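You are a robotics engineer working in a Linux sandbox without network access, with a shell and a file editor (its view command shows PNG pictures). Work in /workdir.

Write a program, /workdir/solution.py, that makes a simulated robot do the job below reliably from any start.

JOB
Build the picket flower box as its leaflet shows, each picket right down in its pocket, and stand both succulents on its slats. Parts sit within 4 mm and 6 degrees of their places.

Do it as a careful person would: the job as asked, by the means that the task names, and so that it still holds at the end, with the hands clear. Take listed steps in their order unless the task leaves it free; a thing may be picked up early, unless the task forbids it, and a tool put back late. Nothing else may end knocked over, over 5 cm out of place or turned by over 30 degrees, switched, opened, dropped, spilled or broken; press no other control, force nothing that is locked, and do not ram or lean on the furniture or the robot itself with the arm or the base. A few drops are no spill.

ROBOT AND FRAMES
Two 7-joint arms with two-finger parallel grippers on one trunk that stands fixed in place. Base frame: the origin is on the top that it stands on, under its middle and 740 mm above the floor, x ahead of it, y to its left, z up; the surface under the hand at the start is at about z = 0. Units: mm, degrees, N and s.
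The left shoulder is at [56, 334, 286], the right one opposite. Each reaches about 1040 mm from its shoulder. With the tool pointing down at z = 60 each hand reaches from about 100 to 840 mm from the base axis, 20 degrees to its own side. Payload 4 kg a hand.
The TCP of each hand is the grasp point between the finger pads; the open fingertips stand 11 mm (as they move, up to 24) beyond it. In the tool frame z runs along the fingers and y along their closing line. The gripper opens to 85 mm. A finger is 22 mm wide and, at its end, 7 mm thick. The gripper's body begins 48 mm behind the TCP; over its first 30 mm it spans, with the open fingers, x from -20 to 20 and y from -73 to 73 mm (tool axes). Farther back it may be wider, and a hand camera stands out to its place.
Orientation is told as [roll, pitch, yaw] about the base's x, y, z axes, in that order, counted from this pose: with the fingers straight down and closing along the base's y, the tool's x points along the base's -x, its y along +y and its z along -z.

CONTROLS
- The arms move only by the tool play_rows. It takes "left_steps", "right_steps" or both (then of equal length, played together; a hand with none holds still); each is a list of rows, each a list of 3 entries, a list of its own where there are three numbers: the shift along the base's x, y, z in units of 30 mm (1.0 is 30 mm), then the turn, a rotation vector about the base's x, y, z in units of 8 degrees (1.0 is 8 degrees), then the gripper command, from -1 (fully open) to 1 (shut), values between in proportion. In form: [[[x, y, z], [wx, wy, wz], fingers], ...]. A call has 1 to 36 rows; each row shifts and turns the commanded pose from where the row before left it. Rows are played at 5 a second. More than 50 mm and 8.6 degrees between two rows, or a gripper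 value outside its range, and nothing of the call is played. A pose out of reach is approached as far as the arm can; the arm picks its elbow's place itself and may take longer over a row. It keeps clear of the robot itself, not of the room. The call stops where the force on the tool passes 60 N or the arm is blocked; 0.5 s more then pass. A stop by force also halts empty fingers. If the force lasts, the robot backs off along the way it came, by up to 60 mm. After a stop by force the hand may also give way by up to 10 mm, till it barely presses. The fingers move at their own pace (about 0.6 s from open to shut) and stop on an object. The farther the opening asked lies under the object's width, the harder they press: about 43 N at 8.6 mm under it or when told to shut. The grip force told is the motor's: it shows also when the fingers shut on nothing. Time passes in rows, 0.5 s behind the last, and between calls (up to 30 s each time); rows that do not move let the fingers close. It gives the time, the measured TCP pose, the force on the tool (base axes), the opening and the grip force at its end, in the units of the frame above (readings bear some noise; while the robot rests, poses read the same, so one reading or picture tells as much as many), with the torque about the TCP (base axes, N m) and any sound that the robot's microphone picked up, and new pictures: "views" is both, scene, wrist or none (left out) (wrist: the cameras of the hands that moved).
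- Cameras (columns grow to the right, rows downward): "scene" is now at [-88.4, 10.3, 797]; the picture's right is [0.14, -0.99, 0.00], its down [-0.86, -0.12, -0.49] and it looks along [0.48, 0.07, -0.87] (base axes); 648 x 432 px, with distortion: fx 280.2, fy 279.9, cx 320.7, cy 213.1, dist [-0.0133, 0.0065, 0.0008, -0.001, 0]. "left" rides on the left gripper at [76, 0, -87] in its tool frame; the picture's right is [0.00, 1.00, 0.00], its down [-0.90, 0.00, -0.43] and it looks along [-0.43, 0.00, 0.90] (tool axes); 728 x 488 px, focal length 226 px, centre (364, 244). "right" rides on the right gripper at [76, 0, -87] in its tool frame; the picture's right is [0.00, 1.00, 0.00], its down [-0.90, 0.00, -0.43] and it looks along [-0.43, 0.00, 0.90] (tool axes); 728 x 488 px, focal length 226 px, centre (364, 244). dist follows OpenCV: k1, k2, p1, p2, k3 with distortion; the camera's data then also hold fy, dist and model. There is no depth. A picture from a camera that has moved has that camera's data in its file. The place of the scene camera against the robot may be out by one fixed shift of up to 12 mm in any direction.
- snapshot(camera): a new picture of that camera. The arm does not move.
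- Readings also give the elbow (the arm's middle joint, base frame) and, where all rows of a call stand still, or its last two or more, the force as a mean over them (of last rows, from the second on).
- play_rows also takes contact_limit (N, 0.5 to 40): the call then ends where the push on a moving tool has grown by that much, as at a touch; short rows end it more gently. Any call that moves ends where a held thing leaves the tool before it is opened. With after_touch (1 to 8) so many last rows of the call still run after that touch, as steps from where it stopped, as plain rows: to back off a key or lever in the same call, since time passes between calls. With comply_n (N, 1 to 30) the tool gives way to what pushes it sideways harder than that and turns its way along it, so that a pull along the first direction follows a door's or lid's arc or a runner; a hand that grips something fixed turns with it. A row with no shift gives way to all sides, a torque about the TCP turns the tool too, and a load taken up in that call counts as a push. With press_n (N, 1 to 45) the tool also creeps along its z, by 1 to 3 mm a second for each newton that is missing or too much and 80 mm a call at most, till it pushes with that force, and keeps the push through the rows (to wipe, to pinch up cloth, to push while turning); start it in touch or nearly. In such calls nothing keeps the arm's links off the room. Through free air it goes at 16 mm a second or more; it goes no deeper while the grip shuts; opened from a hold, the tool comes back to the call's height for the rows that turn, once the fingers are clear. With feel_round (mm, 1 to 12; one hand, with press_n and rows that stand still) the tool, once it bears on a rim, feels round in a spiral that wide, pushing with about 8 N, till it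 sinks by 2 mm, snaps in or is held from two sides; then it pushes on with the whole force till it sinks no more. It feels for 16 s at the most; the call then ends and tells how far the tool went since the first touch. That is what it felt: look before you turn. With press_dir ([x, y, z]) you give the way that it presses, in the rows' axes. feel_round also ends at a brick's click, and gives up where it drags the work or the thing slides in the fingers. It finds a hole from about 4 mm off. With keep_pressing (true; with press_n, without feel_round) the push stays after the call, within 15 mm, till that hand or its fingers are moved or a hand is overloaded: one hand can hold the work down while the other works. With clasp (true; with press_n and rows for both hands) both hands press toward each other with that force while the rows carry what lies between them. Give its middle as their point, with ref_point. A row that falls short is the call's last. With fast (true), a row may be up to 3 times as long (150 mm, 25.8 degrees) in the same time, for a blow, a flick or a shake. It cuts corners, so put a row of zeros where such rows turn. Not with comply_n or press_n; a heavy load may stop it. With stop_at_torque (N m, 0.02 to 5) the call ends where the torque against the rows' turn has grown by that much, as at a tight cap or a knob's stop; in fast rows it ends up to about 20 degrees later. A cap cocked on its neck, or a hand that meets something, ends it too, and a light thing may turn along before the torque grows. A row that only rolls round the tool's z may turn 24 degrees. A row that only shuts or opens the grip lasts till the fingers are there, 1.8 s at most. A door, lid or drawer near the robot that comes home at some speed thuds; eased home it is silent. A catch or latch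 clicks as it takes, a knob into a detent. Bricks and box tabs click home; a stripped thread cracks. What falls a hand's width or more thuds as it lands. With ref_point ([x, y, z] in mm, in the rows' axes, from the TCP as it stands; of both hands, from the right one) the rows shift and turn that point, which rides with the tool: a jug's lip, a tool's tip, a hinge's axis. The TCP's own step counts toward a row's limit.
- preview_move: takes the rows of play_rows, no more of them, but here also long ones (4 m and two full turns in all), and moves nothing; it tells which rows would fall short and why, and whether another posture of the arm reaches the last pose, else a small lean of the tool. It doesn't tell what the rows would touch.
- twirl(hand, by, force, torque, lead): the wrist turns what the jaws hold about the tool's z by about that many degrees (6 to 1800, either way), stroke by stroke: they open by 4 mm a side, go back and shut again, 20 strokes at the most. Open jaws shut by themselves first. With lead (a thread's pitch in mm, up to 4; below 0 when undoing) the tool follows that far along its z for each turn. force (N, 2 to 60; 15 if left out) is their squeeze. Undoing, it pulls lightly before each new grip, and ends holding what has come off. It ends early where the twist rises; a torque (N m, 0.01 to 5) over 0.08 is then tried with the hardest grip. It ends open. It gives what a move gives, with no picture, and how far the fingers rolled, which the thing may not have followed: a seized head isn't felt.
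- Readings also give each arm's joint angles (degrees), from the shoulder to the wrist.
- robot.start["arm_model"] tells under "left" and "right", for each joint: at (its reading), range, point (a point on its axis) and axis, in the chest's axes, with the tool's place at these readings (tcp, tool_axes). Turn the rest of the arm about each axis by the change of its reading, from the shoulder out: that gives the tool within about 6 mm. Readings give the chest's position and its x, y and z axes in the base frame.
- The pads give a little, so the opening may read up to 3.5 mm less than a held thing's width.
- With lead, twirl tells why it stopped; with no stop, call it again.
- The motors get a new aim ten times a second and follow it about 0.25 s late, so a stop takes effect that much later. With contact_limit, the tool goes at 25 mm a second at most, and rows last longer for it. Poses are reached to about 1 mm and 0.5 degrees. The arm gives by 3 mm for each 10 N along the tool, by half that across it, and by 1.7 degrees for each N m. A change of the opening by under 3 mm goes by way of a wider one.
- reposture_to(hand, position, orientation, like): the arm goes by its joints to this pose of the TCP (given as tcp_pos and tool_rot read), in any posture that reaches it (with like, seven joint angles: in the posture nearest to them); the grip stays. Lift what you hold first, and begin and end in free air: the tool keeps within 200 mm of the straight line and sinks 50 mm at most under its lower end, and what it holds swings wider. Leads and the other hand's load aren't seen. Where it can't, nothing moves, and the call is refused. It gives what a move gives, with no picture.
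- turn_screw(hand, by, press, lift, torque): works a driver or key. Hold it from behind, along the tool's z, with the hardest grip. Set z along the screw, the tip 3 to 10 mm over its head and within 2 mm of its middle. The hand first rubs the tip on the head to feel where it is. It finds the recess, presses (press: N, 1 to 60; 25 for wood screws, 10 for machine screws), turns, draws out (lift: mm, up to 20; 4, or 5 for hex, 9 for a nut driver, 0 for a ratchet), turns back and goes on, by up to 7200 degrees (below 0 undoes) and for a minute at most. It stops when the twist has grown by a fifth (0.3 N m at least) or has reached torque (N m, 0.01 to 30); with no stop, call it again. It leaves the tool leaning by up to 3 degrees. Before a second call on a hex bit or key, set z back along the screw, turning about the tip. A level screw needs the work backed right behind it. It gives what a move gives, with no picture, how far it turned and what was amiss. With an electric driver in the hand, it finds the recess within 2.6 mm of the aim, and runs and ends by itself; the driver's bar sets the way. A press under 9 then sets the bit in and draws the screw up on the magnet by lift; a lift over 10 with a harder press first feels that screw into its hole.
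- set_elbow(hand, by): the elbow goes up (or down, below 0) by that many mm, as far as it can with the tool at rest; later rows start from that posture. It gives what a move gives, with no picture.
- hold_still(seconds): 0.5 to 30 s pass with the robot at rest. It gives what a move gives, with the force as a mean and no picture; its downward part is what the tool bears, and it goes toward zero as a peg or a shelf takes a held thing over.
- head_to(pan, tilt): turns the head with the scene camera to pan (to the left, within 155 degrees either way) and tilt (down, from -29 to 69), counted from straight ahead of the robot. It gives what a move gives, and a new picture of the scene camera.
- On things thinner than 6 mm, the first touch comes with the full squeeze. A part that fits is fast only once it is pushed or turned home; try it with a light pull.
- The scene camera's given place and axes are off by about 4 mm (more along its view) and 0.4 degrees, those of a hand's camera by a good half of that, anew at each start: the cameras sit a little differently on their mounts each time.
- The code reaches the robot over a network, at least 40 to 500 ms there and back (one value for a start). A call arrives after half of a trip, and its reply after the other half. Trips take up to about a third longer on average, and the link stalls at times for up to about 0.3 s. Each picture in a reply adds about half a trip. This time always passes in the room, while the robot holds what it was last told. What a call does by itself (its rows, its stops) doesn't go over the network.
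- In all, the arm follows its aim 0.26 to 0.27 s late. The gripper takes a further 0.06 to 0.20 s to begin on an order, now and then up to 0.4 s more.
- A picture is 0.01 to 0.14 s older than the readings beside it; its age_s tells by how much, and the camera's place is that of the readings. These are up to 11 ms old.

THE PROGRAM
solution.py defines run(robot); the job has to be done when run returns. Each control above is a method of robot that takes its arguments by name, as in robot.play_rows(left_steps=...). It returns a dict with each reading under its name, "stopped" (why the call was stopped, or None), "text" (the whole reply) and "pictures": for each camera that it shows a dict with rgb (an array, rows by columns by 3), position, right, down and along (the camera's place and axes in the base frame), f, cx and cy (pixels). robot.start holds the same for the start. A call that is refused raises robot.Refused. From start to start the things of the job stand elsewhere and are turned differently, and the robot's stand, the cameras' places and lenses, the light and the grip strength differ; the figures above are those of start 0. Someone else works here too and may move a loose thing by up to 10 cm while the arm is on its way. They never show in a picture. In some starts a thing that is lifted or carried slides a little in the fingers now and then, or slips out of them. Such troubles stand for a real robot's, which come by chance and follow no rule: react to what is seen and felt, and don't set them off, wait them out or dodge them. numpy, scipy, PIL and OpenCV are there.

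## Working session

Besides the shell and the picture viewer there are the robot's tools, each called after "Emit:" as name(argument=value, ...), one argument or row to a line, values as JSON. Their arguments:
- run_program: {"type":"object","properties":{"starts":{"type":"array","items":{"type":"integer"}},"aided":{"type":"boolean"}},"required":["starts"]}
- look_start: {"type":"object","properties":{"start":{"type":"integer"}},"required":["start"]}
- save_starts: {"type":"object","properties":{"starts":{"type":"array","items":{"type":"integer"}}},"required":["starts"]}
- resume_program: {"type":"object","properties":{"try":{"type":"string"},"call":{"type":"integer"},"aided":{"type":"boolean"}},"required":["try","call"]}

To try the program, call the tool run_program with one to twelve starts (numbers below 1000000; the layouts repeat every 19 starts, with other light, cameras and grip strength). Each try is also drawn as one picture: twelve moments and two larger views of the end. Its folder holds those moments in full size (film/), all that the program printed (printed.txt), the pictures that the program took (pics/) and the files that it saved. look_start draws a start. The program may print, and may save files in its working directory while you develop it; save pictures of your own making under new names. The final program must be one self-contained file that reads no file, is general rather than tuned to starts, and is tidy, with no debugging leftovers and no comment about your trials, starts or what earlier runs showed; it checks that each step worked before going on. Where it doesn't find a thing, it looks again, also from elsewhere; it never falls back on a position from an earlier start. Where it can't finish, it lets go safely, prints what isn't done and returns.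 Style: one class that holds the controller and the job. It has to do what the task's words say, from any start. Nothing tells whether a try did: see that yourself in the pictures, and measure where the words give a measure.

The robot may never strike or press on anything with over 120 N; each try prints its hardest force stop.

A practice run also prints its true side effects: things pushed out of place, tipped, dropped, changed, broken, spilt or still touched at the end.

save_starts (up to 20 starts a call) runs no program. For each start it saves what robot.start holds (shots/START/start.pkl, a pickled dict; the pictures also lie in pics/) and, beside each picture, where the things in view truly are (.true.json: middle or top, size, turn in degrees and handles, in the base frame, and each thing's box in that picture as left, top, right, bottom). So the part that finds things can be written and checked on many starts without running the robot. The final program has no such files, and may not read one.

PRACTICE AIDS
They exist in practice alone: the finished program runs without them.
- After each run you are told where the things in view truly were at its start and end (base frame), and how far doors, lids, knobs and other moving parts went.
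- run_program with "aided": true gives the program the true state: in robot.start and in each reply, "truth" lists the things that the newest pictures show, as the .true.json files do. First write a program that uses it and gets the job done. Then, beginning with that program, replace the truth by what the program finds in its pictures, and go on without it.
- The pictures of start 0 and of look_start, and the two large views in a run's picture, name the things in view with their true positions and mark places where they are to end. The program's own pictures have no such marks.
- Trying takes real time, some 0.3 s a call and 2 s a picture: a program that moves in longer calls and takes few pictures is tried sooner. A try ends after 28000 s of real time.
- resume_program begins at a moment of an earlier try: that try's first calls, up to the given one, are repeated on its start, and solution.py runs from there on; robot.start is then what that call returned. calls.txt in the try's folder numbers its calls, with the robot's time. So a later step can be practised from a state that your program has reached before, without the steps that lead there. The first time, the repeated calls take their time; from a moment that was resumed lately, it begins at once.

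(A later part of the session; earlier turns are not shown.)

```bash
cd /workdir && cat src/c_vision.py
```

```text
# ---------------------------------------------------------------- pictures

EDGE_CONTRAST = 0.012
# Log ratios of red and of blue to green, against the frame's wood; their tolerance; the least brightness.
COLOURS = {"green": (-0.48, -0.10, 0.15, -1.5), "pine": (-0.02, 0.0, 0.065, -0.7),
           "slat": (-0.06, 0.055, 0.06, -0.6), "white": (-0.15, 0.18, 0.075, -0.15),
           "clay": (0.31, 0.0, 0.15, -1.5)}


def make_view(picture, screens=()):
    """A picture with its camera; screens are solids of the robot that stand in its way."""
    pose = shift(*picture["position"])
    pose[:3, :3] = Rotation.from_matrix(
        np.array([picture["right"], picture["down"], picture["along"]], float).T).as_matrix()
    return {"given": pose, "pose": pose, "screens": list(screens),
            "focal": np.array([picture["f"], picture.get("fy", picture["f"])], float),
            "centre": np.array([picture["cx"], picture["cy"]], float),
            "radial": np.array(picture.get("dist", (0, 0))[:2], float),
            "image": np.sqrt(np.asarray(picture["rgb"], np.float32) / 255)}


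def project(view, points):
    """Pixels of points, and their depths; the depth is infinite where they miss the picture."""
    local = moved(inv(view["pose"]), points)
    depth = local[..., 2]
    flat = local[..., :2] / np.maximum(depth, 1.0)[..., None]
    squared = np.minimum((flat ** 2).sum(-1, keepdims=True), 4.0)
    pixels = flat * (1 + squared * (view["radial"][0] + squared * view["radial"][1])) * view["focal"] \
        + view["centre"]
    height, width = view["image"].shape[:2]
    inside = (depth > 20) & ((pixels > 4) & (pixels < (width - 5, height - 5))).all(-1)
    return pixels, np.where(inside, depth, np.inf)


def showing(edges, eyes):
    """Which edge points form a visible crease or the outline, for eyes in the thing's frame."""
    a, b = (eyes @ edges[:, k:k + 3].T + edges[:, k + 3] for k in (6, 10))
    steep = 0.06 * np.linalg.norm(eyes, axis=-1, keepdims=True)
    sharp = (edges[:, 6:9] * edges[:, 10:13]).sum(1) < 0.8
    return ((a > 0) != (b > 0)) | ((a > steep) & (b > steep) & sharp)


def on_outline(edges, eyes):
    """Which edge points lie on the outline, for eyes in the thing's frame."""
    return (eyes @ edges[:, 6:9].T + edges[:, 9] > 0) != (eyes @ edges[:, 10:13].T + edges[:, 13] > 0)


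def visible_edges(view, thing, pose, others):
    """Indices of the thing's edge points that the camera can see."""
    eye = moved(inv(pose), view["pose"][:3, 3])
    index = np.flatnonzero(showing(thing["edges"], eye))
    index = index[first_hit(eye, thing["edges"][index, :3] - eye, thing["bodies"], -0.4) > 1]
    points, eye = moved(pose, thing["edges"][index, :3]), view["pose"][:3, 3]
    return index[np.isfinite(project(view, points)[1]) & (first_hit(eye, points - eye, others, -0.3) > 1)
                 & (first_hit(eye, points - eye, view["screens"], 1.0) > 1)]


def match_edges(view, points, tangents, reach):
    """Pixel offsets, along the normals, from model edges to the picture's nearest clear edges."""
    pixels = project(view, points)[0]
    ahead = project(view, points + tangents)[0] - pixels
    ahead /= np.linalg.norm(ahead, axis=1, keepdims=True) + 1e-9
    normals = ahead[:, ::-1] * (-1, 1)
    steps = np.arange(-reach - 1.5, reach + 1.51, 0.25)
    profile = 0
    for sideways in (-1.2, 0.0, 1.2):
        grid = (pixels[:, None] + steps[:, None] * normals[:, None] + sideways * ahead[:, None]).astype(np.float32)
        profile = profile + cv2.remap(view["image"], grid, None, cv2.INTER_CUBIC, borderMode=cv2.BORDER_REPLICATE)
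    slope = np.linalg.norm(gaussian_filter1d(profile, 2.4, axis=1, order=1), axis=2) * 4 / 3
    peak = (slope >= np.roll(slope, 1, 1)) & (slope > np.roll(slope, -1, 1)) & (np.abs(steps) <= reach)
    merit = np.where(peak & (slope > EDGE_CONTRAST), slope * np.exp(-0.5 * (steps / (0.6 * reach)) ** 2), 0)
    best, rows = merit.argmax(1).clip(1, len(steps) - 2), np.arange(len(points))
    a, b, c = (slope[rows, best + k] for k in (-1, 0, 1))
    offsets = steps[best] + 0.125 * (a - c) / np.minimum(a - 2 * b + c, -1e-9)
    return np.where(merit.max(1) > 0, offsets, np.nan), normals


def fit(thing, pose, views, others, spread, axes=np.eye(4), reaches=(5, 3, 2, 1.5, 1.5), camera_spread=None):
    """Moves the thing's model onto the pictures' edges.

    spread holds the likely errors of the pose: three shifts and three turns, in the given axes.
    With camera_spread the mount of the camera that took all the views is corrected as well.
    Returns the pose, the share of visible edge points that match, and how many full views they make.
    """
    scale = np.r_[spread, np.zeros(6) if camera_spread is None else camera_spread]
    total, support, seen = np.zeros(12), 0.0, 0.0
    for reach in reaches:
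        slopes, errors, count = [], [], 0
        for view in views:
            edges = thing["edges"][visible_edges(view, thing, pose, others)]
            count += len(edges)
            if len(edges) < 3:
                continue
            points = moved(pose, edges[:, :3])
            offsets, normals = match_edges(view, points, edges[:, 3:6] @ pose[:3, :3].T, reach)
            good = np.isfinite(offsets)
            points, normals = points[good], normals[good] * view["focal"]
            local = moved(inv(view["pose"]), points)
            pull = np.c_[normals, -(normals * local[:, :2]).sum(1) / local[:, 2]] / local[:, 2:]
            world = pull @ view["pose"][:3, :3].T
            slopes.append(np.c_[world @ axes[:3, :3], np.radians(np.cross(points - pose[:3, 3], world)) @ axes[:3, :3],
                                -pull, np.radians(np.cross(pull, local))] * scale)
            errors.append(offsets[good])
        if not errors:
            return pose, 0.0, 0.0
        slopes, errors, step = np.vstack(slopes), np.concatenate(errors), np.zeros(12)
        for _ in range(5):
            weights = 1 / (1 + ((errors - slopes @ step) / (0.3 * reach)) ** 2)
            weighted = slopes.T * weights * 0.5
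            step = np.linalg.solve(weighted @ slopes + np.eye(12), weighted @ errors - total)
        total += step
        change = step * scale
        pose = placed(nudge(np.r_[0, 0, 0, axes[:3, :3] @ change[3:6]]) @ pose, pose[:3, 3] + axes[:3, :3] @ change[:3])
        for view in views:
            view["pose"] = view["pose"] @ nudge(change[6:])
        support = (np.abs(errors - slopes @ step) < 1.0).sum() / count
        seen = count / max(showing(thing["edges"], moved(inv(pose), v["pose"][:3, 3])).sum() for v in views)
    return pose, float(support), float(seen)


def skin_colours(view, thing, pose, others):
    """Log colours of the thing's faces where the camera can see them."""
    eye = view["pose"][:3, 3]
    local = moved(inv(pose), eye)
    skin = thing["skin"][thing["skin"][:, 3:6] @ local + thing["skin"][:, 6] > 0.15 * np.linalg.norm(local)]
    points = moved(pose, skin[:, :3])
    pixels, depth = project(view, points)
    u, v = np.round(pixels[np.isfinite(depth) & (first_hit(eye, points - eye, [*others, *view["screens"]], 1.0) > 1)]
                    ).astype(int).T
    return log_colours(view)[v, u]


def log_colours(view):
    if "logs" not in view:
        logs = 2 * np.log(cv2.GaussianBlur(view["image"], (0, 0), 0.8) + 0.01)
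        view["logs"] = np.dstack([logs[..., 0] - logs[..., 1], logs[..., 2] - logs[..., 1], logs[..., 1]])
    return view["logs"]


def likeness(view, logs, colour):
    """How well log colours agree with a named colour, from 0 to 1. What is overexposed passes for white."""
    red, blue, tolerance, floor = COLOURS[colour]
    blank = (logs[..., 2] > -0.03) & (logs[..., 1] > -0.08) & (colour == "white")
    logs = logs - view["wood"]
    off = ((logs[..., 0] - red) ** 2 + (logs[..., 1] - blue) ** 2) / tolerance ** 2
    return np.maximum(blank, np.clip(1.5 - 0.6 * off, 0, 1) * np.clip(1 + 5 * (logs[..., 2] - floor), 0, 1))


def match(kind, pose, spread, views, others):
    """Fits a part to views. Gives its pose, the share of its edges that match, and how well its colour does."""
    thing = MODELS[kind]
    pose, support, seen = fit(thing, pose, views, others, spread, reaches=(4, 3, 2, 1.5))
    tints = np.concatenate([likeness(view, skin_colours(view, thing, pose, others), thing["colour"]) for view in views])
    return pose, support * (seen > 0.2), tints.mean() if len(tints) > 10 else 1.0


def rim_contrast(view, pose):
    """How much more like clay the picture is on the rim of a pot at a pose than just outside it."""
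    eye, angles, means = view["pose"][:3, 3], np.arange(48) * np.pi / 24, []
    for radius in (POT_RADIUS - 1.6, POT_RADIUS + 2.4):
        points = moved(pose, np.c_[radius * np.cos(angles), radius * np.sin(angles), np.full(48, POT_HEIGHT)])
        pixels, depth = project(view, points)
        seen = np.isfinite(depth) & (first_hit(eye, points - eye, view["screens"], 1.0) > 1) \
            & (first_hit(eye, points - eye, solids_of("pot", pose)[:2], -0.5) > 1)
        u, v = np.round(pixels[seen]).astype(int).T
        means.append(likeness(view, log_colours(view)[v, u], "clay").mean() if seen.sum() > 3 else 0.0)
    return means[0] - means[1]


def edge_runs(view):
    """For eight directions, how clearly an edge runs that way near each pixel."""
    if "runs" not in view:
        smooth = cv2.GaussianBlur(view["image"], (0, 0), 0.7)
        du, dv = (cv2.Sobel(smooth, cv2.CV_32F, k, 1 - k, scale=1 / 8) for k in (1, 0))
        slopes = [np.linalg.norm(dv * float(np.cos(a)) - du * float(np.sin(a)), axis=2) for a in np.arange(8) * np.pi / 8]
        runs = [np.clip((slopes[k] - 1.5 * slopes[k - 4]) / (2 * EDGE_CONTRAST) - 0.15, 0, 1) for k in range(8)]
        view["runs"] = np.array([cv2.GaussianBlur(run, (0, 0), 1.3) * 1.3 for run in runs]).clip(0, 1)
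    return view["runs"]


def depth_map(view, bodies):
    """For every fourth pixel, the depth of the nearest solid and its number."""
    height, width = view["image"].shape[:2]
    flat = (np.dstack(np.meshgrid(np.arange(1.5, width + 2, 4), np.arange(1.5, height + 2, 4)))
            - view["centre"]) / view["focal"]
    rays = np.dstack([flat, np.ones(flat.shape[:2])]).reshape(-1, 3) @ view["pose"][:3, :3].T
    layers = np.array([first_hit(view["pose"][:3, 3], rays, solids).reshape(flat.shape[:2])
                       for solids in (view["screens"], *([body] for body in bodies))])
    return layers.min(0), layers.argmin(0)


def sample(view, depths, points):
    """Pixels of points, their whole columns and rows, and which of them no known solid hides."""
    pixels, depth = project(view, points)
    u, v = np.moveaxis(np.where(np.isfinite(depth)[..., None], pixels + 0.5, 0).astype(int), -1, 0)
    return pixels, u, v, np.isfinite(depth) & (depth < depths[v // 4, u // 4] + 8)


def direction(step):
    """Which of the eight directions of edge_runs a step in the picture takes."""
    return np.round(np.arctan2(step[..., 1], step[..., 0]) * 8 / np.pi).astype(int) % 8


def known_runs(view, depths, bodies):
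    """For eight directions, the pixels near which an edge of the solids runs that way."""
    marks = np.zeros_like(edge_runs(view))
    if bodies:
        points, tangents = (np.vstack([body[key] for body in bodies]) for key in ("points", "tangents"))
        pixels, u, v, seen = sample(view, depths, points + np.arange(-4, 5, 2)[:, None, None] * tangents)
        way = np.broadcast_to(direction(pixels[3] - pixels[1]), u.shape)
        marks[way[seen], v[seen], u[seen]] = 1
    return np.array([cv2.dilate(mark, np.ones((3, 3))) for mark in marks])


def evidence(thing, views, others):
    """For each view: the view, the depths of known solids, its edges, and its likeness to the thing's colour.

    Edges and colours that the known solids account for count for little.
    """
    maps = []
    for view in views:
        (depths, owners), runs, tint = depth_map(view, others), edge_runs(view), None
        if thing["colour"]:
            known, tint = known_runs(view, depths, others), likeness(view, log_colours(view), thing["colour"])
            coarse = cv2.resize(tint, owners.shape[::-1], interpolation=cv2.INTER_AREA)
            usual = np.bincount(owners.ravel(), coarse.ravel()) / np.bincount(owners.ravel()).clip(1)
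            usual = cv2.resize(usual[owners], tint.shape[::-1])
            bare = cv2.GaussianBlur((runs * known).max(0), (0, 0), 2.0)
            tint = tint * (1 - 0.45 * usual) * (1 - bare)
            runs = np.minimum(runs, 1 - 0.6 * known)
        maps.append((view, depths, runs, tint))
    return maps


def rate(thing, poses, view, depths, runs, tint, detail):
    """For many poses of a thing, how far the picture's edges and colours speak for each."""
    eyes = np.einsum("nji,nj->ni", poses[:, :3, :3], view["pose"][:3, 3] - poses[:, :3, 3])

    def seen_at(points):
        return sample(view, depths, points @ poses[:, :3, :3].transpose(0, 2, 1) + poses[:, None, :3, 3])

    edges = thing["edges"][:detail * (3 if thing["colour"] == "clay" else 1)]
    facing = showing(edges, eyes)
    pixels, u, v, seen = seen_at(edges[:, :3])
    way = direction(seen_at(edges[:, :3] + edges[:, 3:6])[0] - pixels)
    merit = ((runs[way, v, u] - 0.3) * (facing & seen)).sum(1) / facing.sum(1).clip(1)
    if tint is not None:
        outward = edges[:, :3] - thing["middle"]
        outward -= edges[:, 3:6] * (outward * edges[:, 3:6]).sum(1, keepdims=True)
        outline = on_outline(edges, eyes)
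        _, u, v, seen = seen_at(edges[:, :3] + 7 * outward / np.linalg.norm(outward, axis=1, keepdims=True))
        merit -= ((tint[v, u] - 0.5).clip(0) * (outline & seen)).sum(1) / outline.sum(1).clip(1)
        skin = thing["skin"][:detail]
        facing = eyes @ skin[:, 3:6].T + skin[:, 6] > 0.15 * np.linalg.norm(eyes, axis=1, keepdims=True)
        _, u, v, seen = seen_at(skin[:, :3])
        merit += ((tint[v, u] - 0.55) * (facing & seen)).sum(1) / facing.sum(1).clip(1)
    return merit


def merit_of(thing, poses, maps, detail):
    return np.concatenate([np.mean([rate(thing, batch, *layers, detail) for layers in maps], axis=0)
                           for batch in np.array_split(poses, len(poses) // 3000 + 1)])


def tinted(points, maps, blur):
    """Which points have the wanted colour near them in most of the views that show them."""
    votes = np.zeros(len(points))
    for view, depths, _, tint in maps:
        _, u, v, seen = sample(view, depths, points)
        near = cv2.dilate(cv2.blur(tint, (3, 3)), np.ones((blur, blur)))[v, u] > 0.4
        votes += np.where(near, 1.0, -0.9) * seen
    return votes > 0


def search(thing, seeds, maps, spread):
    """The best distinct poses near the seeds, by random steps that shrink; spread is in base axes."""
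    chance = np.random.default_rng(1)

    def leaders(poses, detail, keep):
        order = np.argsort(-merit_of(thing, poses, maps, detail))
        cells = np.c_[(poses[:, :3, :3] @ thing["middle"] + poses[:, :3, 3]) // (3 * spread[0]),
                      np.round(1.5 * poses[:, :3, 2]), np.round(2 * np.abs(poses[:, :3, 0]) * (thing["colour"] != "clay"))]
        return poses[order[np.sort(np.unique(cells[order], axis=0, return_index=True)[1])[:keep]]]

    poses = leaders(seeds, 30, 150)
    for size, detail, keep in ((1.0, 60, 80), (0.6, 90, 40), (0.4, 150, 20), (0.25, 250, 12), (0.15, 250, 8)):
        tries = np.repeat(poses, 30, axis=0)
        steps = chance.normal(size=(len(tries), 6)) * spread * size
        steps[::30] = 0
        middles = tries[:, :3, :3] @ thing["middle"] + tries[:, :3, 3]
        tries[:, :3, :3] = Rotation.from_rotvec(steps[:, 3:], degrees=True).as_matrix() @ tries[:, :3, :3]
        tries[:, :3, 3] = middles + steps[:, :3] - tries[:, :3, :3] @ thing["middle"]
        poses = leaders(tries, detail, keep)
    return poses


def locate(thing, seeds, views, spread):
    """The best poses of a large thing, by its edges alone."""
    plain = {**thing, "colour": None}
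    return search(plain, seeds, evidence(plain, views, []), spread)


def grid_poses(attitudes, xs, ys, yaws):
    """Every attitude, turned by every yaw, at every point of a grid."""
    turns = np.array([spin("z", yaw) @ attitude for attitude in attitudes for yaw in yaws])
    places = np.array([(x, y, 0.0) for x in xs for y in ys])
    poses = np.tile(turns, (len(places), 1, 1))
    poses[:, :3, 3] += np.repeat(places, len(turns), axis=0)
    return poses


def picket_ends(kind, pose, view, tool, stiffness):
    """Pose of a picket held by its faces, from the rows in which its foot, shoulder and point show.

    The camera sees such a picket edge-on, along the picture's middle column. The foot stands against
    a plain ground; at the point, which lies in the gripper's soft shadow, only sharp steps count.
    stiffness is the cost of each millimetre by which it is taken to have slid along the fingers.
    """
    length, half = PICKET_LENGTH[kind], PICKET_WIDTH / 2 * np.sign((inv(tool) @ pose)[0, 0])
    marks = moved(inv(tool) @ pose, [(half, 0, 0), (half, 0, length - PICKET_POINT), (0, 0, length),
                                     (-half, 0, length - PICKET_POINT)])
    shifts = np.array([(x, 0, z) for x in np.arange(-7, 7.1, 0.5) for z in np.arange(-8, 28, 0.5)])
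    swings = np.arange(-12, 12.01, 0.12)
    turns = np.array([shift(z=6) @ spin("y", swing) @ shift(z=-6) for swing in swings])
    points = marks @ turns[:, :3, :3].transpose(0, 2, 1) + turns[:, None, :3, 3] + shifts[:, None, None]
    foot, shoulder, point, beyond = np.moveaxis(project(view, moved(tool, points))[0][..., 1], -1, 0)
    column = project(view, moved(tool, marks))[0][:, 0].mean()
    rows = np.arange(0, len(view["image"]), 0.25, dtype=np.float32)
    grid = np.dstack(np.meshgrid(column + np.arange(-2.5, 3), rows)).astype(np.float32)
    profile = cv2.remap(view["image"], grid, None, cv2.INTER_CUBIC, borderMode=cv2.BORDER_REPLICATE).mean(1)
    fine, medium, coarse = (4 * gaussian_filter1d(profile, blur, axis=0, order=1) for blur in (3.2, 8, 14))
    contrast = np.sqrt(np.clip((fine * medium).sum(1), 0, None))
    step = np.clip(np.linalg.norm(fine, axis=1) - 1.2 * np.linalg.norm(coarse, axis=1), 0, None)
    strength = step / (step + 0.02) * np.where(medium.sum(1) > 0, 1, 0.6)
    crossed = np.cumsum(np.clip(step / 0.012 - 1, 0, 1) * (step >= np.roll(step, 1)) * (step > np.roll(step, -1)))
    merit = 3 * np.interp(foot, rows, contrast / (contrast + 0.04)) + np.interp(np.maximum(point, beyond), rows, strength) \
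        + 0.3 * np.interp(shoulder, rows, step / (step + 0.015)) \
        - 0.5 * np.clip(np.interp(point - 2, rows, crossed) - np.interp(shoulder + 3, rows, crossed), 0, 1) \
        - (np.abs(shifts) @ (0.08, 0, stiffness) + 0.15 * np.clip(-1.5 - shifts[:, 2], 0, None))[:, None] - 0.08 * np.abs(swings)
    i, j = np.unravel_index(merit.argmax(), merit.shape)
    return tool @ shift(*shifts[i]) @ turns[j] @ inv(tool) @ pose
```

```bash
cd /workdir && cat dev/off.py dev/surv.py dev/tr.sh dev/tail.py dev/build.sh dev/ed.py; cat /tmp/r1.py; ls runs 2>/dev/null | tail -30; ls
```

```text
# offline: rebuild a job from a log entry
import sys,os,time,json,pickle,copy
sys.path[:0]=['/workdir/dev']
from util import load,loadlog,sheet
for f in ('a_geometry','b_models','c_vision','d_job'): exec(compile(open(f'/workdir/src/{f}.py').read(),f,'exec'))
np.set_printoptions(suppress=True,precision=2,linewidth=200)
def six(p): return np.r_[p[:3,3],Rotation.from_matrix(p[:3,:3]).as_rotvec(degrees=True)].round(1)
class FakeRobot:
    class Refused(Exception): pass
    def __init__(s,l): s.l=l; s.start=l['st']
    def snapshot(s,camera): return {'pictures':{camera:s.l['pic']}}
def jobof(l):
    j=FlowerBox(FakeRobot(l)); j.__dict__.update(copy.deepcopy(l['job'])); j.fixed=j.fixed+list(l["extra"]); return j
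def viewat(l,ref=None):
    j=jobof(l)
    if ref is not None: j.site,j.mount,j.wood=ref.site,ref.mount,ref.wood
    return j.look(l['cam'])
def draw(v,items,s=2,others=(),col=(0,255,255)):
    im=cv2.resize((v['image']**1.3*255).astype(np.uint8),None,fx=s,fy=s,interpolation=cv2.INTER_CUBIC)
    for kind,pose in items:
        t=MODELS[kind]
        for u in project(v,moved(pose,t['edges'][visible_edges(v,t,pose,others),:3]))[0]:
            cv2.circle(im,(int(((u[0]+.5)*s-.5)*16),int(((u[1]+.5)*s-.5)*16)),10,col,-1,cv2.LINE_AA,4)
    return im
KIND={'tall green picket':'green','bare pine picket':'pine','short white picket':'white','pot slat':'slat','potted succulent':'pot'}
def trueparts(l):
    site=l['job']['site']['left']
    return [(KIND[t['name']],np.array(t['centre'])-site[:3,3],t['yaw'],t['size']) for t in l['truth'] or [] if t['name'] in KIND]
def LOG(run): return loadlog(f'/workdir/runs/{run}/log.pkl')
exec(open('/workdir/dev/off.py').read())
import glob
def survey_views(run):
    L=LOG(run)
    k=next(i for i,l in enumerate(L) if i>0 and l['cam']=='scene')
    ref=jobof(L[k]); ref.setbacks=[]
    idx=[]
    for hand in ('right','left'):
        own=[i for i in range(k) if L[i]['cam']==hand]; idx+=[own[1],own[-1]]
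    idx.append(k)
    return L,ref,[viewat(L[i],ref) for i in idx],k
def truth_of(L,k,ref):
    site=ref.site['left'];out=[]
    for l in L[:k+1]:
        for t in l['truth'] or []:
            if t['name'] in KIND:
                c=moved(inv(site),np.array(t['centre'],float))
                if not any(np.linalg.norm(c-o[1])<5 for o in out): out.append((KIND[t['name']],c,t))
    return out
RUNS=sorted(os.path.basename(os.path.dirname(p)) for p in glob.glob('/workdir/runs/0[01][0-9]*/log.pkl'))
#!/bin/bash
# tr.sh run from to
awk -v a=$2 -v b=$3 '{n=$1; if(n=="!!") n=$2; if(n+0>=a && n+0<=b) print}' /workdir/runs/$1/trace.txt | grep -v 'judge(' | grep -v 'changed by as much' | sed -e 's/  */ /g' -e 's/-> None//' -e 's/\[ /[/g' -e 's/\. / /g' -e 's/\.\]/]/g' -e 's/-0\([] ]\)/0\1/g' -e 's/sink(\([a-z]*\), \[[^]]*\],/sink(/' | cut -c1-${4:-200}


# ================================================================ DEV ONLY
import re as _re, pickle, time, traceback, copy
np.set_printoptions(suppress=True, precision=1, linewidth=220)
LOG, TRACE, SHORT = [], [], []
def _six(p): return np.r_[p[:3,3],Rotation.from_matrix(p[:3,:3]).as_rotvec(degrees=True)].round(1)
def _fmt(x):
    if isinstance(x,np.ndarray): return str(_six(x)) if x.shape==(4,4) else str(x) if x.size<10 else 'arr'
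    if isinstance(x,dict):
        if 'image' in x: return 'view%d'%x.get('n',-1)
        if 'grip' in x: return 'move(%s %s cost %.0f grip %s open %.0f/%.0f to %s)'%(x['hand'],_fmt(x['part']),x['cost'],_fmt(inv(x['grip'])),x['opening'],x['release'],_fmt(x['target']))
        if 'lost' in x: return '<%s %s %s%s%s>'%(x['kind'],_fmt(x['pose']),{LEVEL:'L',ROUND:'R',SLOTTED:'S',TUMBLED:'T'}.get(x.get('spread')),' LOST'*bool(x['lost']),' seated'*bool(x['seat']))
        if 'depth' in x: return 'seat(%s %s)'%(x['kind'],x['pose'][:3,3])
        return '{..}'
    if isinstance(x,(list,tuple)): return '['+', '.join(map(_fmt,x))+']' if len(x)<7 else '[%d]'%len(x)
    if isinstance(x,float): return '%.2f'%x
    return str(x)
class Proxy:
    def __init__(s,r): s.r=r; s.Refused=r.Refused; s.start=r.start; s.n=0; s.truth=None
    def __getattr__(s,name):
        f=getattr(s.r,name)
        def g(**k):
            s.n+=1
            st=f(**k)
            if 'text' in st and name!='snapshot':
                extra=[l for l in st['text'].split('\n') if not l.startswith(('left_','right_','clock','chest','head','left joints','right joints','scene','truth'))]
                extra=[l[:150] for l in extra if l.strip()]
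                if extra: TRACE.append('        !! %d %s %s'%(s.n,name,extra))
                if st['stopped'] and 'contact_limit' not in k: SHORT.append('%d STOP %s'%(s.n,str(st['stopped'])[:90]))
            if name=='snapshot': s.truth=st.get('truth'); s.pic=st['pictures'][k['camera']]
            return st
        return g
DEPTH=[0]
def _trace(name,after=None):
    f=getattr(FlowerBox,name)
    def g(s,*a,**k):
        TRACE.append('  '*DEPTH[0]+'%d %s(%s)'%(s.robot.n,name,', '.join(map(_fmt,a))));at=len(TRACE)-1;DEPTH[0]+=1;t=time.process_time()
        try: r=f(s,*a,**k)
        except Exception as e:
            TRACE[at]+=' RAISED %s'%e
            if not getattr(e,'told',0): e.told=1; SHORT.append('%d %s RAISED %s'%(s.robot.n,name,str(e)[:140]))
            raise
        finally: DEPTH[0]-=1
        t=time.process_time()-t
        TRACE[at]+=' -> %s %s%s'%(_fmt(r),after(s,a,r) if after else '',' cpu%.0f'%t if t>3 else '')
        if name in('hunt','drag','detour') or (name in('pick','put','is_seated') and not r): SHORT.append(_re.sub(r'\s+',' ',TRACE[at])[:130])
        return r
    setattr(FlowerBox,name,g)
_look=FlowerBox.look
def look(s,cam):
    v=_look(s,cam);v['n']=len(LOG);p=dict(s.robot.pic);p['rgb']=cv2.imencode('.png',p['rgb'])[1]
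    LOG.append(dict(cam=cam,call=s.robot.n,pic=p,truth=s.robot.truth,st={k:x for k,x in s.state.items() if k not in('pictures','truth')},
        job=copy.deepcopy({k:x for k,x in s.__dict__.items() if k not in('robot','state','fixed')}),extra=s.fixed[-2:]))
    return v
FlowerBox.look=look
_q=lambda s,a,r:'q'+str(np.round(s.state[a[0]+'_joint angles']).astype(int))
for _n,_a in dict(find_bench=None,calibrate=lambda s,a,r:_fmt([s.site[a[0]],s.mount[a[0]]]),survey=None,spot=None,plain_ground=None,lay_in=lambda s,a,r:_fmt(s.in_hand),hunt=lambda s,a,r:_fmt(a[0]),
    confirm=lambda s,a,r:_fmt(a[0]),inspect=None,is_seated=None,pick=lambda s,a,r:'gap %.1f'%s.gap(a[0]['hand']),put=None,release=None,drag=lambda s,a,r:_fmt(a[0]),detour=None,recover=None,fill=None,
    travel=_q,reposture=_q,track_load=lambda s,a,r:_fmt(s.in_hand),track_frame=lambda s,a,r:_fmt(s.site['left']),
    sink=lambda s,a,r:'off %s F %s T %s'%((s.tool(a[0])@s.in_hand-a[1])[:2,3],s.state[a[0]+'_contact_force'],s.state[a[0]+'_torque'])).items(): _trace(_n,_a)
_match=match
def match(kind,pose,spread,views,others):
    r=_match(kind,pose,spread,views,others)
    if r[1]>0.55: TRACE.append('  '*DEPTH[0]+'judge(%s %s) %s %.2f %.2f'%(kind,[v.get('n') for v in views],_fmt(r[0]),r[1],r[2]))
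    return r
def run(robot):
    job=FlowerBox(Proxy(robot))
    try:
        SCRIPT(job)
    except Exception:
        SHORT.append(traceback.format_exc()[-900:])
    finally:
        with contextlib.suppress(Exception): job.look('scene')
        pickle.dump(LOG,open('log.pkl','wb')); open('trace.txt','w').write('\n'.join(TRACE))
        print('\n'.join(SHORT[:14])); print('calls',job.robot.n,'clock',job.state['clock'],'probes',sum('track_load' in t for t in TRACE))
def SCRIPT(job): job.run()
#!/bin/bash
cd /workdir; cat src/a_geometry.py src/b_models.py src/c_vision.py src/d_job.py > dev/final.py
cat dev/final.py "$@" > solution.py; python -c "import ast;ast.parse(open('solution.py').read())"; wc -l solution.py
def rep(path,*pairs):
    s=open('/workdir/src/'+path).read()
    for a,b in zip(pairs[::2],pairs[1::2]):
        assert s.count(a)==1,(s.count(a),a)
        s=s.replace(a,b)
    open('/workdir/src/'+path,'w').write(s)
def cut(path,a,b,new):
    s=open('/workdir/src/'+path).read();i=s.index(a);k=s.index(b,i) if b else len(s)
    open('/workdir/src/'+path,'w').write(s[:i]+new+s[k:])
# regression: survey and confirms
exec(open('/workdir/dev/surv.py').read())
import re
data=pickle.load(open('/tmp/surv.pkl','rb'))
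def one(run):
    d,views,T=data[run];t0=time.process_time()
    j=FlowerBox.__new__(FlowerBox); j.__dict__.update(d); j.parts=[];marks=[]
    for kind in sorted((place["kind"] for place in j.seats), key=KINDS.index):
        families = [(np.array([slot["pose"] for slot in rack_seats(kind)]), SLOTTED)] if kind in PICKET_LENGTH else j.resting_places(kind, (0, 0), 700)
        f=j.spot(kind, views, families)
        if f:
            th=MODELS[kind];o=j.solids();marks.append((kind,match(kind,f['pose'],f['spread'],views,o)[1]+merit_of(th,f['pose'][None],evidence(th,views,o),400)[0]))
            j.parts.append(f)
    err=[min([np.linalg.norm(middle_of(k,p['pose'])-c) for p in j.parts if p['kind']==k],default=99) if t['tilt']<5 else -1 for k,c,t in T]
    return '%s n%d worst %.1f %s %.0fs'%(run,len(j.parts),max(err),' '.join('%s %.2f'%(k,min([m for q,m in marks if q==k],default=0)) for k in KINDS),time.process_time()-t0)
import multiprocessing as mp
cv2.setNumThreads(1)
with mp.Pool(2) as pool:
    for r in pool.imap(one,sys.argv[1:] or list(data)): print(r,flush=True)
009_start2
009_start5
009_start7
010_start0
011_start12
011_start16
011_start18
011_start4
011_start6
011_start7
012_start10
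012_start11
012_start13
012_start15
012_start18
012_start6
012_start8
012_start9
013_start20
013_start22
013_start28
013_start37
014_start19
014_start21
014_start26
014_start31
014_start33
014_start35
014_start39
014_start56
dev
pics
runs
shots
solution.py
src
start0
```

```bash
cd /workdir && grep -n "slat" runs/014_start35/trace.txt | grep -v judge | cut -c1-220 | head -30; dev/tr.sh 014_start35 30 140 230 | head -120
```

```text
52:  38 spot(slat, [view2, view4, view6, view8, view9], [[arr, [4, 4, 0, 0, 0, 4]], [arr, [4, 4, 0, 0, 0, 4]], [arr, [1.50, 1.50, 0, 1.50, 1.50, 0.70]]]) -> <slat [ 14.5 345.   12.    0.    0.   -0.2] L>  cpu10
69:  38 spot(slat, [view2, view4, view6, view8, view9], [[arr, [4, 4, 0, 0, 0, 4]], [arr, [4, 4, 0, 0, 0, 4]], [arr, [1.50, 1.50, 0, 1.50, 1.50, 0.70]]]) -> <slat [ 14.5 284.6  12.    0.    0.    0.2] L>  cpu10
99:38 fill(seat(slat [23.  0. 66.])) -> None  cpu4
100:  38 pick(move(left <slat [ 14.5 345.   12.    0.    0.   -0.2] L> cost 104 grip [   2.2   -0.    28.3 -179.     0.    18.8] open 46/37 to [ 23.   0.  66.   0.  -0. -90.])) -> True gap 28.0
102:    41 confirm(<slat [ 14.5 345.   12.    0.    0.   -0.2] L>, [view10]) -> True <slat [ 13.6 344.9  12.    0.    0.    0.1] L>
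103:      41 spot(slat, [view10], [[arr, [4, 4, 0, 0, 0, 4]], [arr, [4, 4, 0, 0, 0, 4]], [arr, [4, 4, 0, 0, 0, 4]], [arr, [1.50, 1.50, 0, 1.50, 1.50, 0.70]]], <slat [ 14.5 345.   12.    0.    0.   -0.2] L>) -> <slat [ 13
116:  45 put(left, seat(slat [23.  0. 66.]), [ 23.   0.  66.   0.  -0. -90.]) -> True 
121:    48 lay_in(left, seat(slat [23.  0. 66.]), [ 23.   0.  66.   0.  -0. -90.], 0) -> True [  1.4  -0.5  28.7 179.1   0.  -18. ]
127:  59 inspect([<slat [ 23.   0.  66.   0.  -0. -90.] S seated>], left) -> None 
130:    62 is_seated(<slat [ 23.   0.  66.   0.  -0. -90.] S seated>, [view12]) -> True 
132:62 fill(seat(slat [-23.   0.  66.])) RAISED a slat could not be put in its place
133:  62 pick(move(left <slat [ 14.5 284.6  12.    0.    0.    0.2] L> cost 133 grip [ -60.    -0.    26.4 -180.    -0.    -0. ] open 46/37 to [-23.  -0.  66.   0.  -0. -90.])) -> True gap 28.0
135:    65 confirm(<slat [ 14.5 284.6  12.    0.    0.    0.2] L>, [view13]) -> True <slat [ 13.3 284.9  12.    0.    0.    0. ] L>
136:      65 spot(slat, [view13], [[arr, [4, 4, 0, 0, 0, 4]], [arr, [4, 4, 0, 0, 0, 4]], [arr, [4, 4, 0, 0, 0, 4]], [arr, [1.50, 1.50, 0, 1.50, 1.50, 0.70]]], <slat [ 14.5 284.6  12.    0.    0.    0.2] L>) -> <slat [  8
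144:  69 put(left, seat(slat [-23.   0.  66.]), [-23.  -0.  66.   0.  -0. -90.]) -> True 
149:    72 lay_in(left, seat(slat [-23.   0.  66.]), [-23.  -0.  66.   0.  -0. -90.], 0) -> False [-60.9  -0.4  26.  180.   -0.3  -0. ]
158:    84 lay_in(left, seat(slat [-23.   0.  66.]), [-23.  -0.  66.   0.  -0. -90.], 1) -> True [-61.   -0.4  26.2 180.   -0.2   0.2]
164:  95 inspect([<slat [-23.  -0.  66.   0.  -0. -90.] S seated>], left) -> None 
167:    98 is_seated(<slat [-23.  -0.  66.   0.  -0. -90.] S seated>, [view16]) -> False 
171:    101 is_seated(<slat [-23.  -0.  66.   0.  -0. -90.] S seated>, [view17]) -> False 
175:    104 is_seated(<slat [-23.  -0.  66.   0.  -0. -90.] S seated>, [view18]) -> False 
177:  104 hunt(<slat [-23.  -0.  66.   0.  -0. -90.] S LOST>) -> None <slat [-21.7  -0.4  70.7  13.2 -13.8 -89.4] T> cpu14
182:    116 spot(slat, [view19, view20, view21, view22], [[arr, [4, 4, 0, 0, 0, 4]], [arr, [4, 4, 0, 0, 0, 4]], [arr, [1.50, 1.50, 0, 1.50, 1.50, 0.70]], [arr, [4, 4, 4, 4, 4, 4]]], <slat [-23.  -0.  66.   0.  -0. -90.] 
208:  116 detour(<slat [-21.7  -0.4  70.7  13.2 -13.8 -89.4] T>, seat(slat [-23.   0.  66.])) -> None 
209:  116 drag(<slat [-21.7  -0.4  70.7  13.2 -13.8 -89.4] T>) RAISED the slat can't be reached
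211:  116 detour(<slat [-21.7  -0.4  70.7  13.2 -13.8 -89.4] T>, seat(slat [-23.   0.  66.])) -> None 
212:  116 drag(<slat [-21.7  -0.4  70.7  13.2 -13.8 -89.4] T>) RAISED the slat can't be reached
214:  116 detour(<slat [-21.7  -0.4  70.7  13.2 -13.8 -89.4] T>, seat(slat [-23.   0.  66.])) -> None 
215:  116 drag(<slat [-21.7  -0.4  70.7  13.2 -13.8 -89.4] T>) RAISED the slat can't be reached
217:  116 detour(<slat [-21.7  -0.4  70.7  13.2 -13.8 -89.4] T>, seat(slat [-23.   0.  66.])) -> None 
 31 travel(left, [40 260 290 127.3 127.3 0 ], 85.00)  q[18 0 15 110 0 70 -94]
 34 travel(left, [23.1 440.1 340 180 0.2 0 ], 85.00)  q[0 1 31 100 -1 80 31]
 36 reposture(left, [23.1 440.1 340 180 0.2 0 ])  q[-23 2 7 99 0 80 30]
 38 spot(green, [view2, view4, view6, view8, view9], [[arr, [1.50, 1.50, 0, 1.50, 1.50, 0.70]]]) -> <green [161.2 -205 12 0 0.3 89.8] S> 
 38 spot(green, [view2, view4, view6, view8, view9], [[arr, [1.50, 1.50, 0, 1.50, 1.50, 0.70]]]) -> <green [160.8 204.3 12 -0.3 -0.1 90.4] S> 
 38 spot(pine, [view2, view4, view6, view8, view9], [[arr, [1.50, 1.50, 0, 1.50, 1.50, 0.70]]]) -> <pine [103.1 -204.9 12 0 0.2 90 ] S> 
 38 spot(pine, [view2, view4, view6, view8, view9], [[arr, [1.50, 1.50, 0, 1.50, 1.50, 0.70]]]) -> <pine [103.4 204.4 12 -0.7 -0.1 90.2] S> 
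 38 spot(pine, [view2, view4, view6, view8, view9], [[arr, [1.50, 1.50, 0, 1.50, 1.50, 0.70]]]) -> <pine [43.7 -205 12 0.4 0.9 90.2] S> 
 38 spot(pine, [view2, view4, view6, view8, view9], [[arr, [1.50, 1.50, 0, 1.50, 1.50, 0.70]]]) -> <pine [-15 205 12 0.6 0.5 90.2] S> 
 38 spot(white, [view2, view4, view6, view8, view9], [[arr, [1.50, 1.50, 0, 1.50, 1.50, 0.70]]]) -> <white [-13.3 -204.5 12 0.2 0.2 90.2] S> 
 38 spot(white, [view2, view4, view6, view8, view9], [[arr, [1.50, 1.50, 0, 1.50, 1.50, 0.70]]]) -> <white [46.1 204.7 12 -1 -0.8 90.1] S> 
 38 spot(white, [view2, view4, view6, view8, view9], [[arr, [1.50, 1.50, 0, 1.50, 1.50, 0.70]]]) -> <white [-71.8 -204.2 12 0.4 0.1 90.3] S> 
 38 spot(white, [view2, view4, view6, view8, view9], [[arr, [1.50, 1.50, 0, 1.50, 1.50, 0.70]]]) -> <white [-70.8 204.7 12 -0.1 -0.1 90.1] S> 
 38 spot(slat, [view2, view4, view6, view8, view9], [[arr, [4, 4, 0, 0, 0, 4]], [arr, [4, 4, 0, 0, 0, 4]], [arr, [1.50, 1.50, 0, 1.50, 1.50, 0.70]]]) -> <slat [14.5 345 12 0 0 -0.2] L> cpu10
 38 spot(slat, [view2, view4, view6, view8, view9], [[arr, [4, 4, 0, 0, 0, 4]], [arr, [4, 4, 0, 0, 0, 4]], [arr, [1.50, 1.50, 0, 1.50, 1.50, 0.70]]]) -> <slat [14.5 284.6 12 0 0 0.2] L> cpu10
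 38 spot(pot, [view2, view4, view6, view8, view9], [[arr, [4, 4, 0, 0, 0, 0]], [arr, [4, 4, 0, 0, 0, 4]]]) -> <pot [-130.4 -331.1 19.6 -111.6 5.7 135.3] L> cpu21
 38 spot(pot, [view2, view4, view6, view8, view9], [[arr, [4, 4, 0, 0, 0, 0]], [arr, [4, 4, 0, 0, 0, 4]]]) -> <pot [63.2 -381.7 19.6 62 60.5 -75.3] L> cpu21
38 fill(seat(slat [23 0 66]))  cpu4
 38 pick(move(left <slat [14.5 345 12 0 0 -0.2] L> cost 104 grip [2.2 0 28.3 -179 0 18.8] open 46/37 to [23 0 66 0 0 -90])) -> True gap 28.0
 38 travel(left, [18.3 345 67.6 -179 0.4 18.8], 46.00)  q[-13 30 -3 124 6 38 6]
 41 confirm(<slat [14.5 345 12 0 0 -0.2] L>, [view10]) -> True <slat [13.6 344.9 12 0 0 0.1] L>
 41 spot(slat, [view10], [[arr, [4, 4, 0, 0, 0, 4]], [arr, [4, 4, 0, 0, 0, 4]], [arr, [4, 4, 0, 0, 0, 4]], [arr, [1.50, 1.50, 0, 1.50, 1.50, 0.70]]], <slat [14.5 345 12 0 0 -0.2] L>) -> <slat [13.6 344.9 12 0 0 0.1] L> 
 45 put(left, seat(slat [23 0 66]), [23 0 66 0 0 -90]) -> True 
 45 plain_ground(left, [23 0 98 0 0 -90]) -> [23 30 98 0 0 -90] 
 45 travel(left, [23 26.4 126.1 -121.1 121.1 12.5])  q[28 33 -30 106 27 58 18]
 48 track_load(left, view11)  [1 -0.5 27.4 179.2 0 -17.4]
 48 track_frame(view11)  [315.7 50.2 0 0 0 -0.1]
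 48 lay_in(left, seat(slat [23 0 66]), [23 0 66 0 0 -90], 0) -> True [1.4 -0.5 28.7 179.1 0 -18 ]
 49 sink( -13, 1.50, 10) -> 1.30 off [0 0.6] F [0.3, -0.1, -0.5] T [0.0, -0.01, -0.03]
 56 sink( -5, 1.20, 6) -> -0.49 off [0.5 0 ] F [-0.2, -0.4, -0.4] T [0.05, 0.03, 0.02]
 57 release(left, 37.00)  
 59 inspect([<slat [23 0 66 0 0 -90] S seated>], left)  
 59 travel(left, [-60 0 270 180 0 0], 85.00)  q[39 8 -18 105 2 67 -57]
 62 track_frame(view12)  [315.8 50.2 0 0 0 -0.1]
 62 is_seated(<slat [23 0 66 0 0 -90] S seated>, [view12]) -> True 
62 fill(seat(slat [-23 0 66])) RAISED a slat could not be put in its place
 62 pick(move(left <slat [14.5 284.6 12 0 0 0.2] L> cost 133 grip [-60 0 26.4 -180 0 0 ] open 46/37 to [-23 0 66 0 0 -90])) -> True gap 28.0
 62 travel(left, [74.5 284.8 65.8 180 0.3 0 ], 46.00)  q[-1 28 1 127 -1 26 2]
 65 confirm(<slat [14.5 284.6 12 0 0 0.2] L>, [view13]) -> True <slat [13.3 284.9 12 0 0 0 ] L>
 65 spot(slat, [view13], [[arr, [4, 4, 0, 0, 0, 4]], [arr, [4, 4, 0, 0, 0, 4]], [arr, [4, 4, 0, 0, 0, 4]], [arr, [1.50, 1.50, 0, 1.50, 1.50, 0.70]]], <slat [14.5 284.6 12 0 0 0.2] L>) -> <slat [8.4 284.9 12 0 0 0.1] L> 
 69 put(left, seat(slat [-23 0 66]), [-23 0 66 0 0 -90]) -> True 
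 69 plain_ground(left, [-23 0 98 0 0 -90]) -> [-23 15 98 0 0 -90] 
 69 travel(left, [-23 -45.3 124.3 127.2 -127.2 0.2])  q[36 29 -25 110 17 45 19]
 72 track_load(left, view14)  [-60.9 -0.4 26 180 -0.3 -0.1]
 72 track_frame(view14)  [315.9 50.3 0 0 0 -0.1]
 72 lay_in(left, seat(slat [-23 0 66]), [-23 0 66 0 0 -90], 0) -> False [-60.9 -0.4 26 180 -0.3 0 ]
 73 sink( -13, 1.50, 10) -> 0.00 off [1.1 -0.4] F [-0.1, 1.1, 0.4] T [-0.04, 0.0, -0.02]
 80 sink( -5, 1.20, 6) -> 8.10 off [0.4 -0.3] F [-1.6, 0.8, 0.8] T [-0.05, -0.02, -0.03]
 81 plain_ground(left, [-23 0 98 0 0 -90]) -> [-23 15 98 0 0 -90] 
 81 travel(left, [-23.6 -45.9 124 -127.1 127.5 0 ])  q[36 29 -25 110 17 45 19]
 84 track_load(left, view15)  [-61 -0.4 26.1 180 -0.2 0.1]
 84 track_frame(view15)  [315.9 50.4 0 0 0 -0.2]
 84 lay_in(left, seat(slat [-23 0 66]), [-23 0 66 0 0 -90], 1) -> True [-61 -0.4 26.2 180 -0.2 0.2]
 85 sink( -13, 1.50, 10) -> 0.12 off [1.2 1 ] F [-0.9, 1.1, 1.2] T [-0.03, 0.04, 0.0]
 92 sink( -5, 1.20, 6) -> 1.33 off [0.1 0.4] F [-0.4, -0.9, 0.8] T [-0.02, 0.01, 0.0]
 93 release(left, 37.00)  
 95 inspect([<slat [-23 0 66 0 0 -90] S seated>], left)  
 95 travel(left, [-60 0 270 180 0 0], 85.00)  q[46 7 -10 106 1 67 -56]
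 98 track_frame(view16)  [316 50.2 0 0 0 -0.1]
 98 is_seated(<slat [-23 0 66 0 0 -90] S seated>, [view16]) -> False 
 98 travel(left, [-30 102 270 155.9 -90 0 ], 85.00)  q[31 0 -6 114 0 66 22]
 101 track_frame(view17)  [315.8 50.1 0 0 0 -0.2]
 101 is_seated(<slat [-23 0 66 0 0 -90] S seated>, [view17]) -> False 
 101 travel(left, [-30 -102 270 155.9 90 0 ], 85.00)  q[58 20 -1 88 0 72 -119]
 104 track_frame(view18)  [316 50.1 0 0 0 -0.1]
 104 is_seated(<slat [-23 0 66 0 0 -90] S seated>, [view18]) -> False 
 104 hunt(<slat [-23 0 66 0 0 -90] S LOST>)  <slat [-21.7 -0.4 70.7 13.2 -13.8 -89.4] T> cpu14
 104 travel(left, [-145 60 290 173.9 46.6 0 ], 85.00)  q[56 -7 -6 116 -1 70 -92]
 107 travel(left, [-5 120 290 173.9 -46.6 0 ], 85.00)  q[45 0 12 110 0 70 -2]
 110 travel(left, [17 -38 290 155.9 -90 0 ], 85.00)  q[55 16 8 91 -2 74 14]
 113 travel(left, [-123 -38 290 155.9 -90 0 ], 85.00)  q[68 6 0 103 0 70 -7]
 116 spot(slat, [view19, view20, view21, view22], [[arr, [4, 4, 0, 0, 0, 4]], [arr, [4, 4, 0, 0, 0, 4]], [arr, [1.50, 1.50, 0, 1.50, 1.50, 0.70]], [arr, [4, 4, 4, 4, 4, 4]]], <slat [-23 0 66 0 0 -90] S LOST>) -> <slat [-21.7 -0.4 
 116 detour(<slat [-21.7 -0.4 70.7 13.2 -13.8 -89.4] T>, seat(slat [-23 0 66]))  
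 116 drag(<slat [-21.7 -0.4 70.7 13.2 -13.8 -89.4] T>) RAISED the slat can't be reached
 116 recover()  
 116 detour(<slat [-21.7 -0.4 70.7 13.2 -13.8 -89.4] T>, seat(slat [-23 0 66]))  
 116 drag(<slat [-21.7 -0.4 70.7 13.2 -13.8 -89.4] T>) RAISED the slat can't be reached
 116 recover()  
 116 detour(<slat [-21.7 -0.4 70.7 13.2 -13.8 -89.4] T>, seat(slat [-23 0 66]))  
 116 drag(<slat [-21.7 -0.4 70.7 13.2 -13.8 -89.4] T>) RAISED the slat can't be reached
 116 recover()  
 116 detour(<slat [-21.7 -0.4 70.7 13.2 -13.8 -89.4] T>, seat(slat [-23 0 66]))  
 116 drag(<slat [-21.7 -0.4 70.7 13.2 -13.8 -89.4] T>) RAISED the slat can't be reached
 116 recover()  
 116 detour(<slat [-21.7 -0.4 70.7 13.2 -13.8 -89.4] T>, seat(slat [-23 0 66]))  
 116 drag(<slat [-21.7 -0.4 70.7 13.2 -13.8 -89.4] T>) RAISED the slat can't be reached
 116 recover()  
 116 detour(<slat [-21.7 -0.4 70.7 13.2 -13.8 -89.4] T>, seat(slat [-23 0 66]))  
 116 drag(<slat [-21.7 -0.4 70.7 13.2 -13.8 -89.4] T>) RAISED the slat can't be reached
 116 recover()  
 116 detour(<slat [-21.7 -0.4 70.7 13.2 -13.8 -89.4] T>, seat(slat [-23 0 66]))  
 116 drag(<slat [-21.7 -0.4 70.7 13.2 -13.8 -89.4] T>) RAISED the slat can't be reached
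 116 recover()  
 116 detour(<slat [-21.7 -0.4 70.7 13.2 -13.8 -89.4] T>, seat(slat [-23 0 66]))  
 116 drag(<slat [-21.7 -0.4 70.7 13.2 -13.8 -89.4] T>) RAISED the slat can't be reached
 116 recover()  
 116 detour(<slat [-21.7 -0.4 70.7 13.2 -13.8 -89.4] T>, seat(slat [-23 0 66]))  
 116 drag(<slat [-21.7 -0.4 70.7 13.2 -13.8 -89.4] T>) RAISED the slat can't be reached
 116 recover()  
 116 detour(<slat [-21.7 -0.4 70.7 13.2 -13.8 -89.4] T>, seat(slat [-23 0 66]))  
 116 drag(<slat [-21.7 -0.4 70.7 13.2 -13.8 -89.4] T>) RAISED the slat can't be reached
 116 recover()  
 116 detour(<slat [-21.7 -0.4 70.7 13.2 -13.8 -89.4] T>, seat(slat [-23 0 66]))  
 116 drag(<slat [-21.7 -0.4 70.7 13.2 -13.8 -89.4] T>) RAISED the slat can't be reached
 116 recover()  
 116 detour(<slat [-21.7 -0.4 70.7 13.2 -13.8 -89.4] T>, seat(slat [-23 0 66]))  
 116 drag(<slat [-21.7 -0.4 70.7 13.2 -13.8 -89.4] T>) RAISED the slat can't be reached
 116 recover()  
 116 detour(<slat [-21.7 -0.4 70.7 13.2 -13.8 -89.4] T>, seat(slat [-23 0 66]))  
 116 drag(<slat [-21.7 -0.4 70.7 13.2 -13.8 -89.4] T>) RAISED the slat can't be reached
 116 recover()  
 116 detour(<slat [-21.7 -0.4 70.7 13.2 -13.8 -89.4] T>, seat(slat [-23 0 66]))  
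 116 drag(<slat [-21.7 -0.4 70.7 13.2 -13.8 -89.4] T>) RAISED the slat can't be reached
 116 recover()  
 116 detour(<slat [-21.7 -0.4 70.7 13.2 -13.8 -89.4] T>, seat(slat [-23 0 66]))  
 116 drag(<slat [-21.7 -0.4 70.7 13.2 -13.8 -89.4] T>) RAISED the slat can't be reached
 116 recover()  
116 travel(left, [23.2 440 340 180 0.2 0 ], 85.00)  q[10 1 41 100 -1 80 32]
118 reposture(left, [23.2 440 340 180 0.2 0 ])  q[-15 1 16 99 0 80 31]
```

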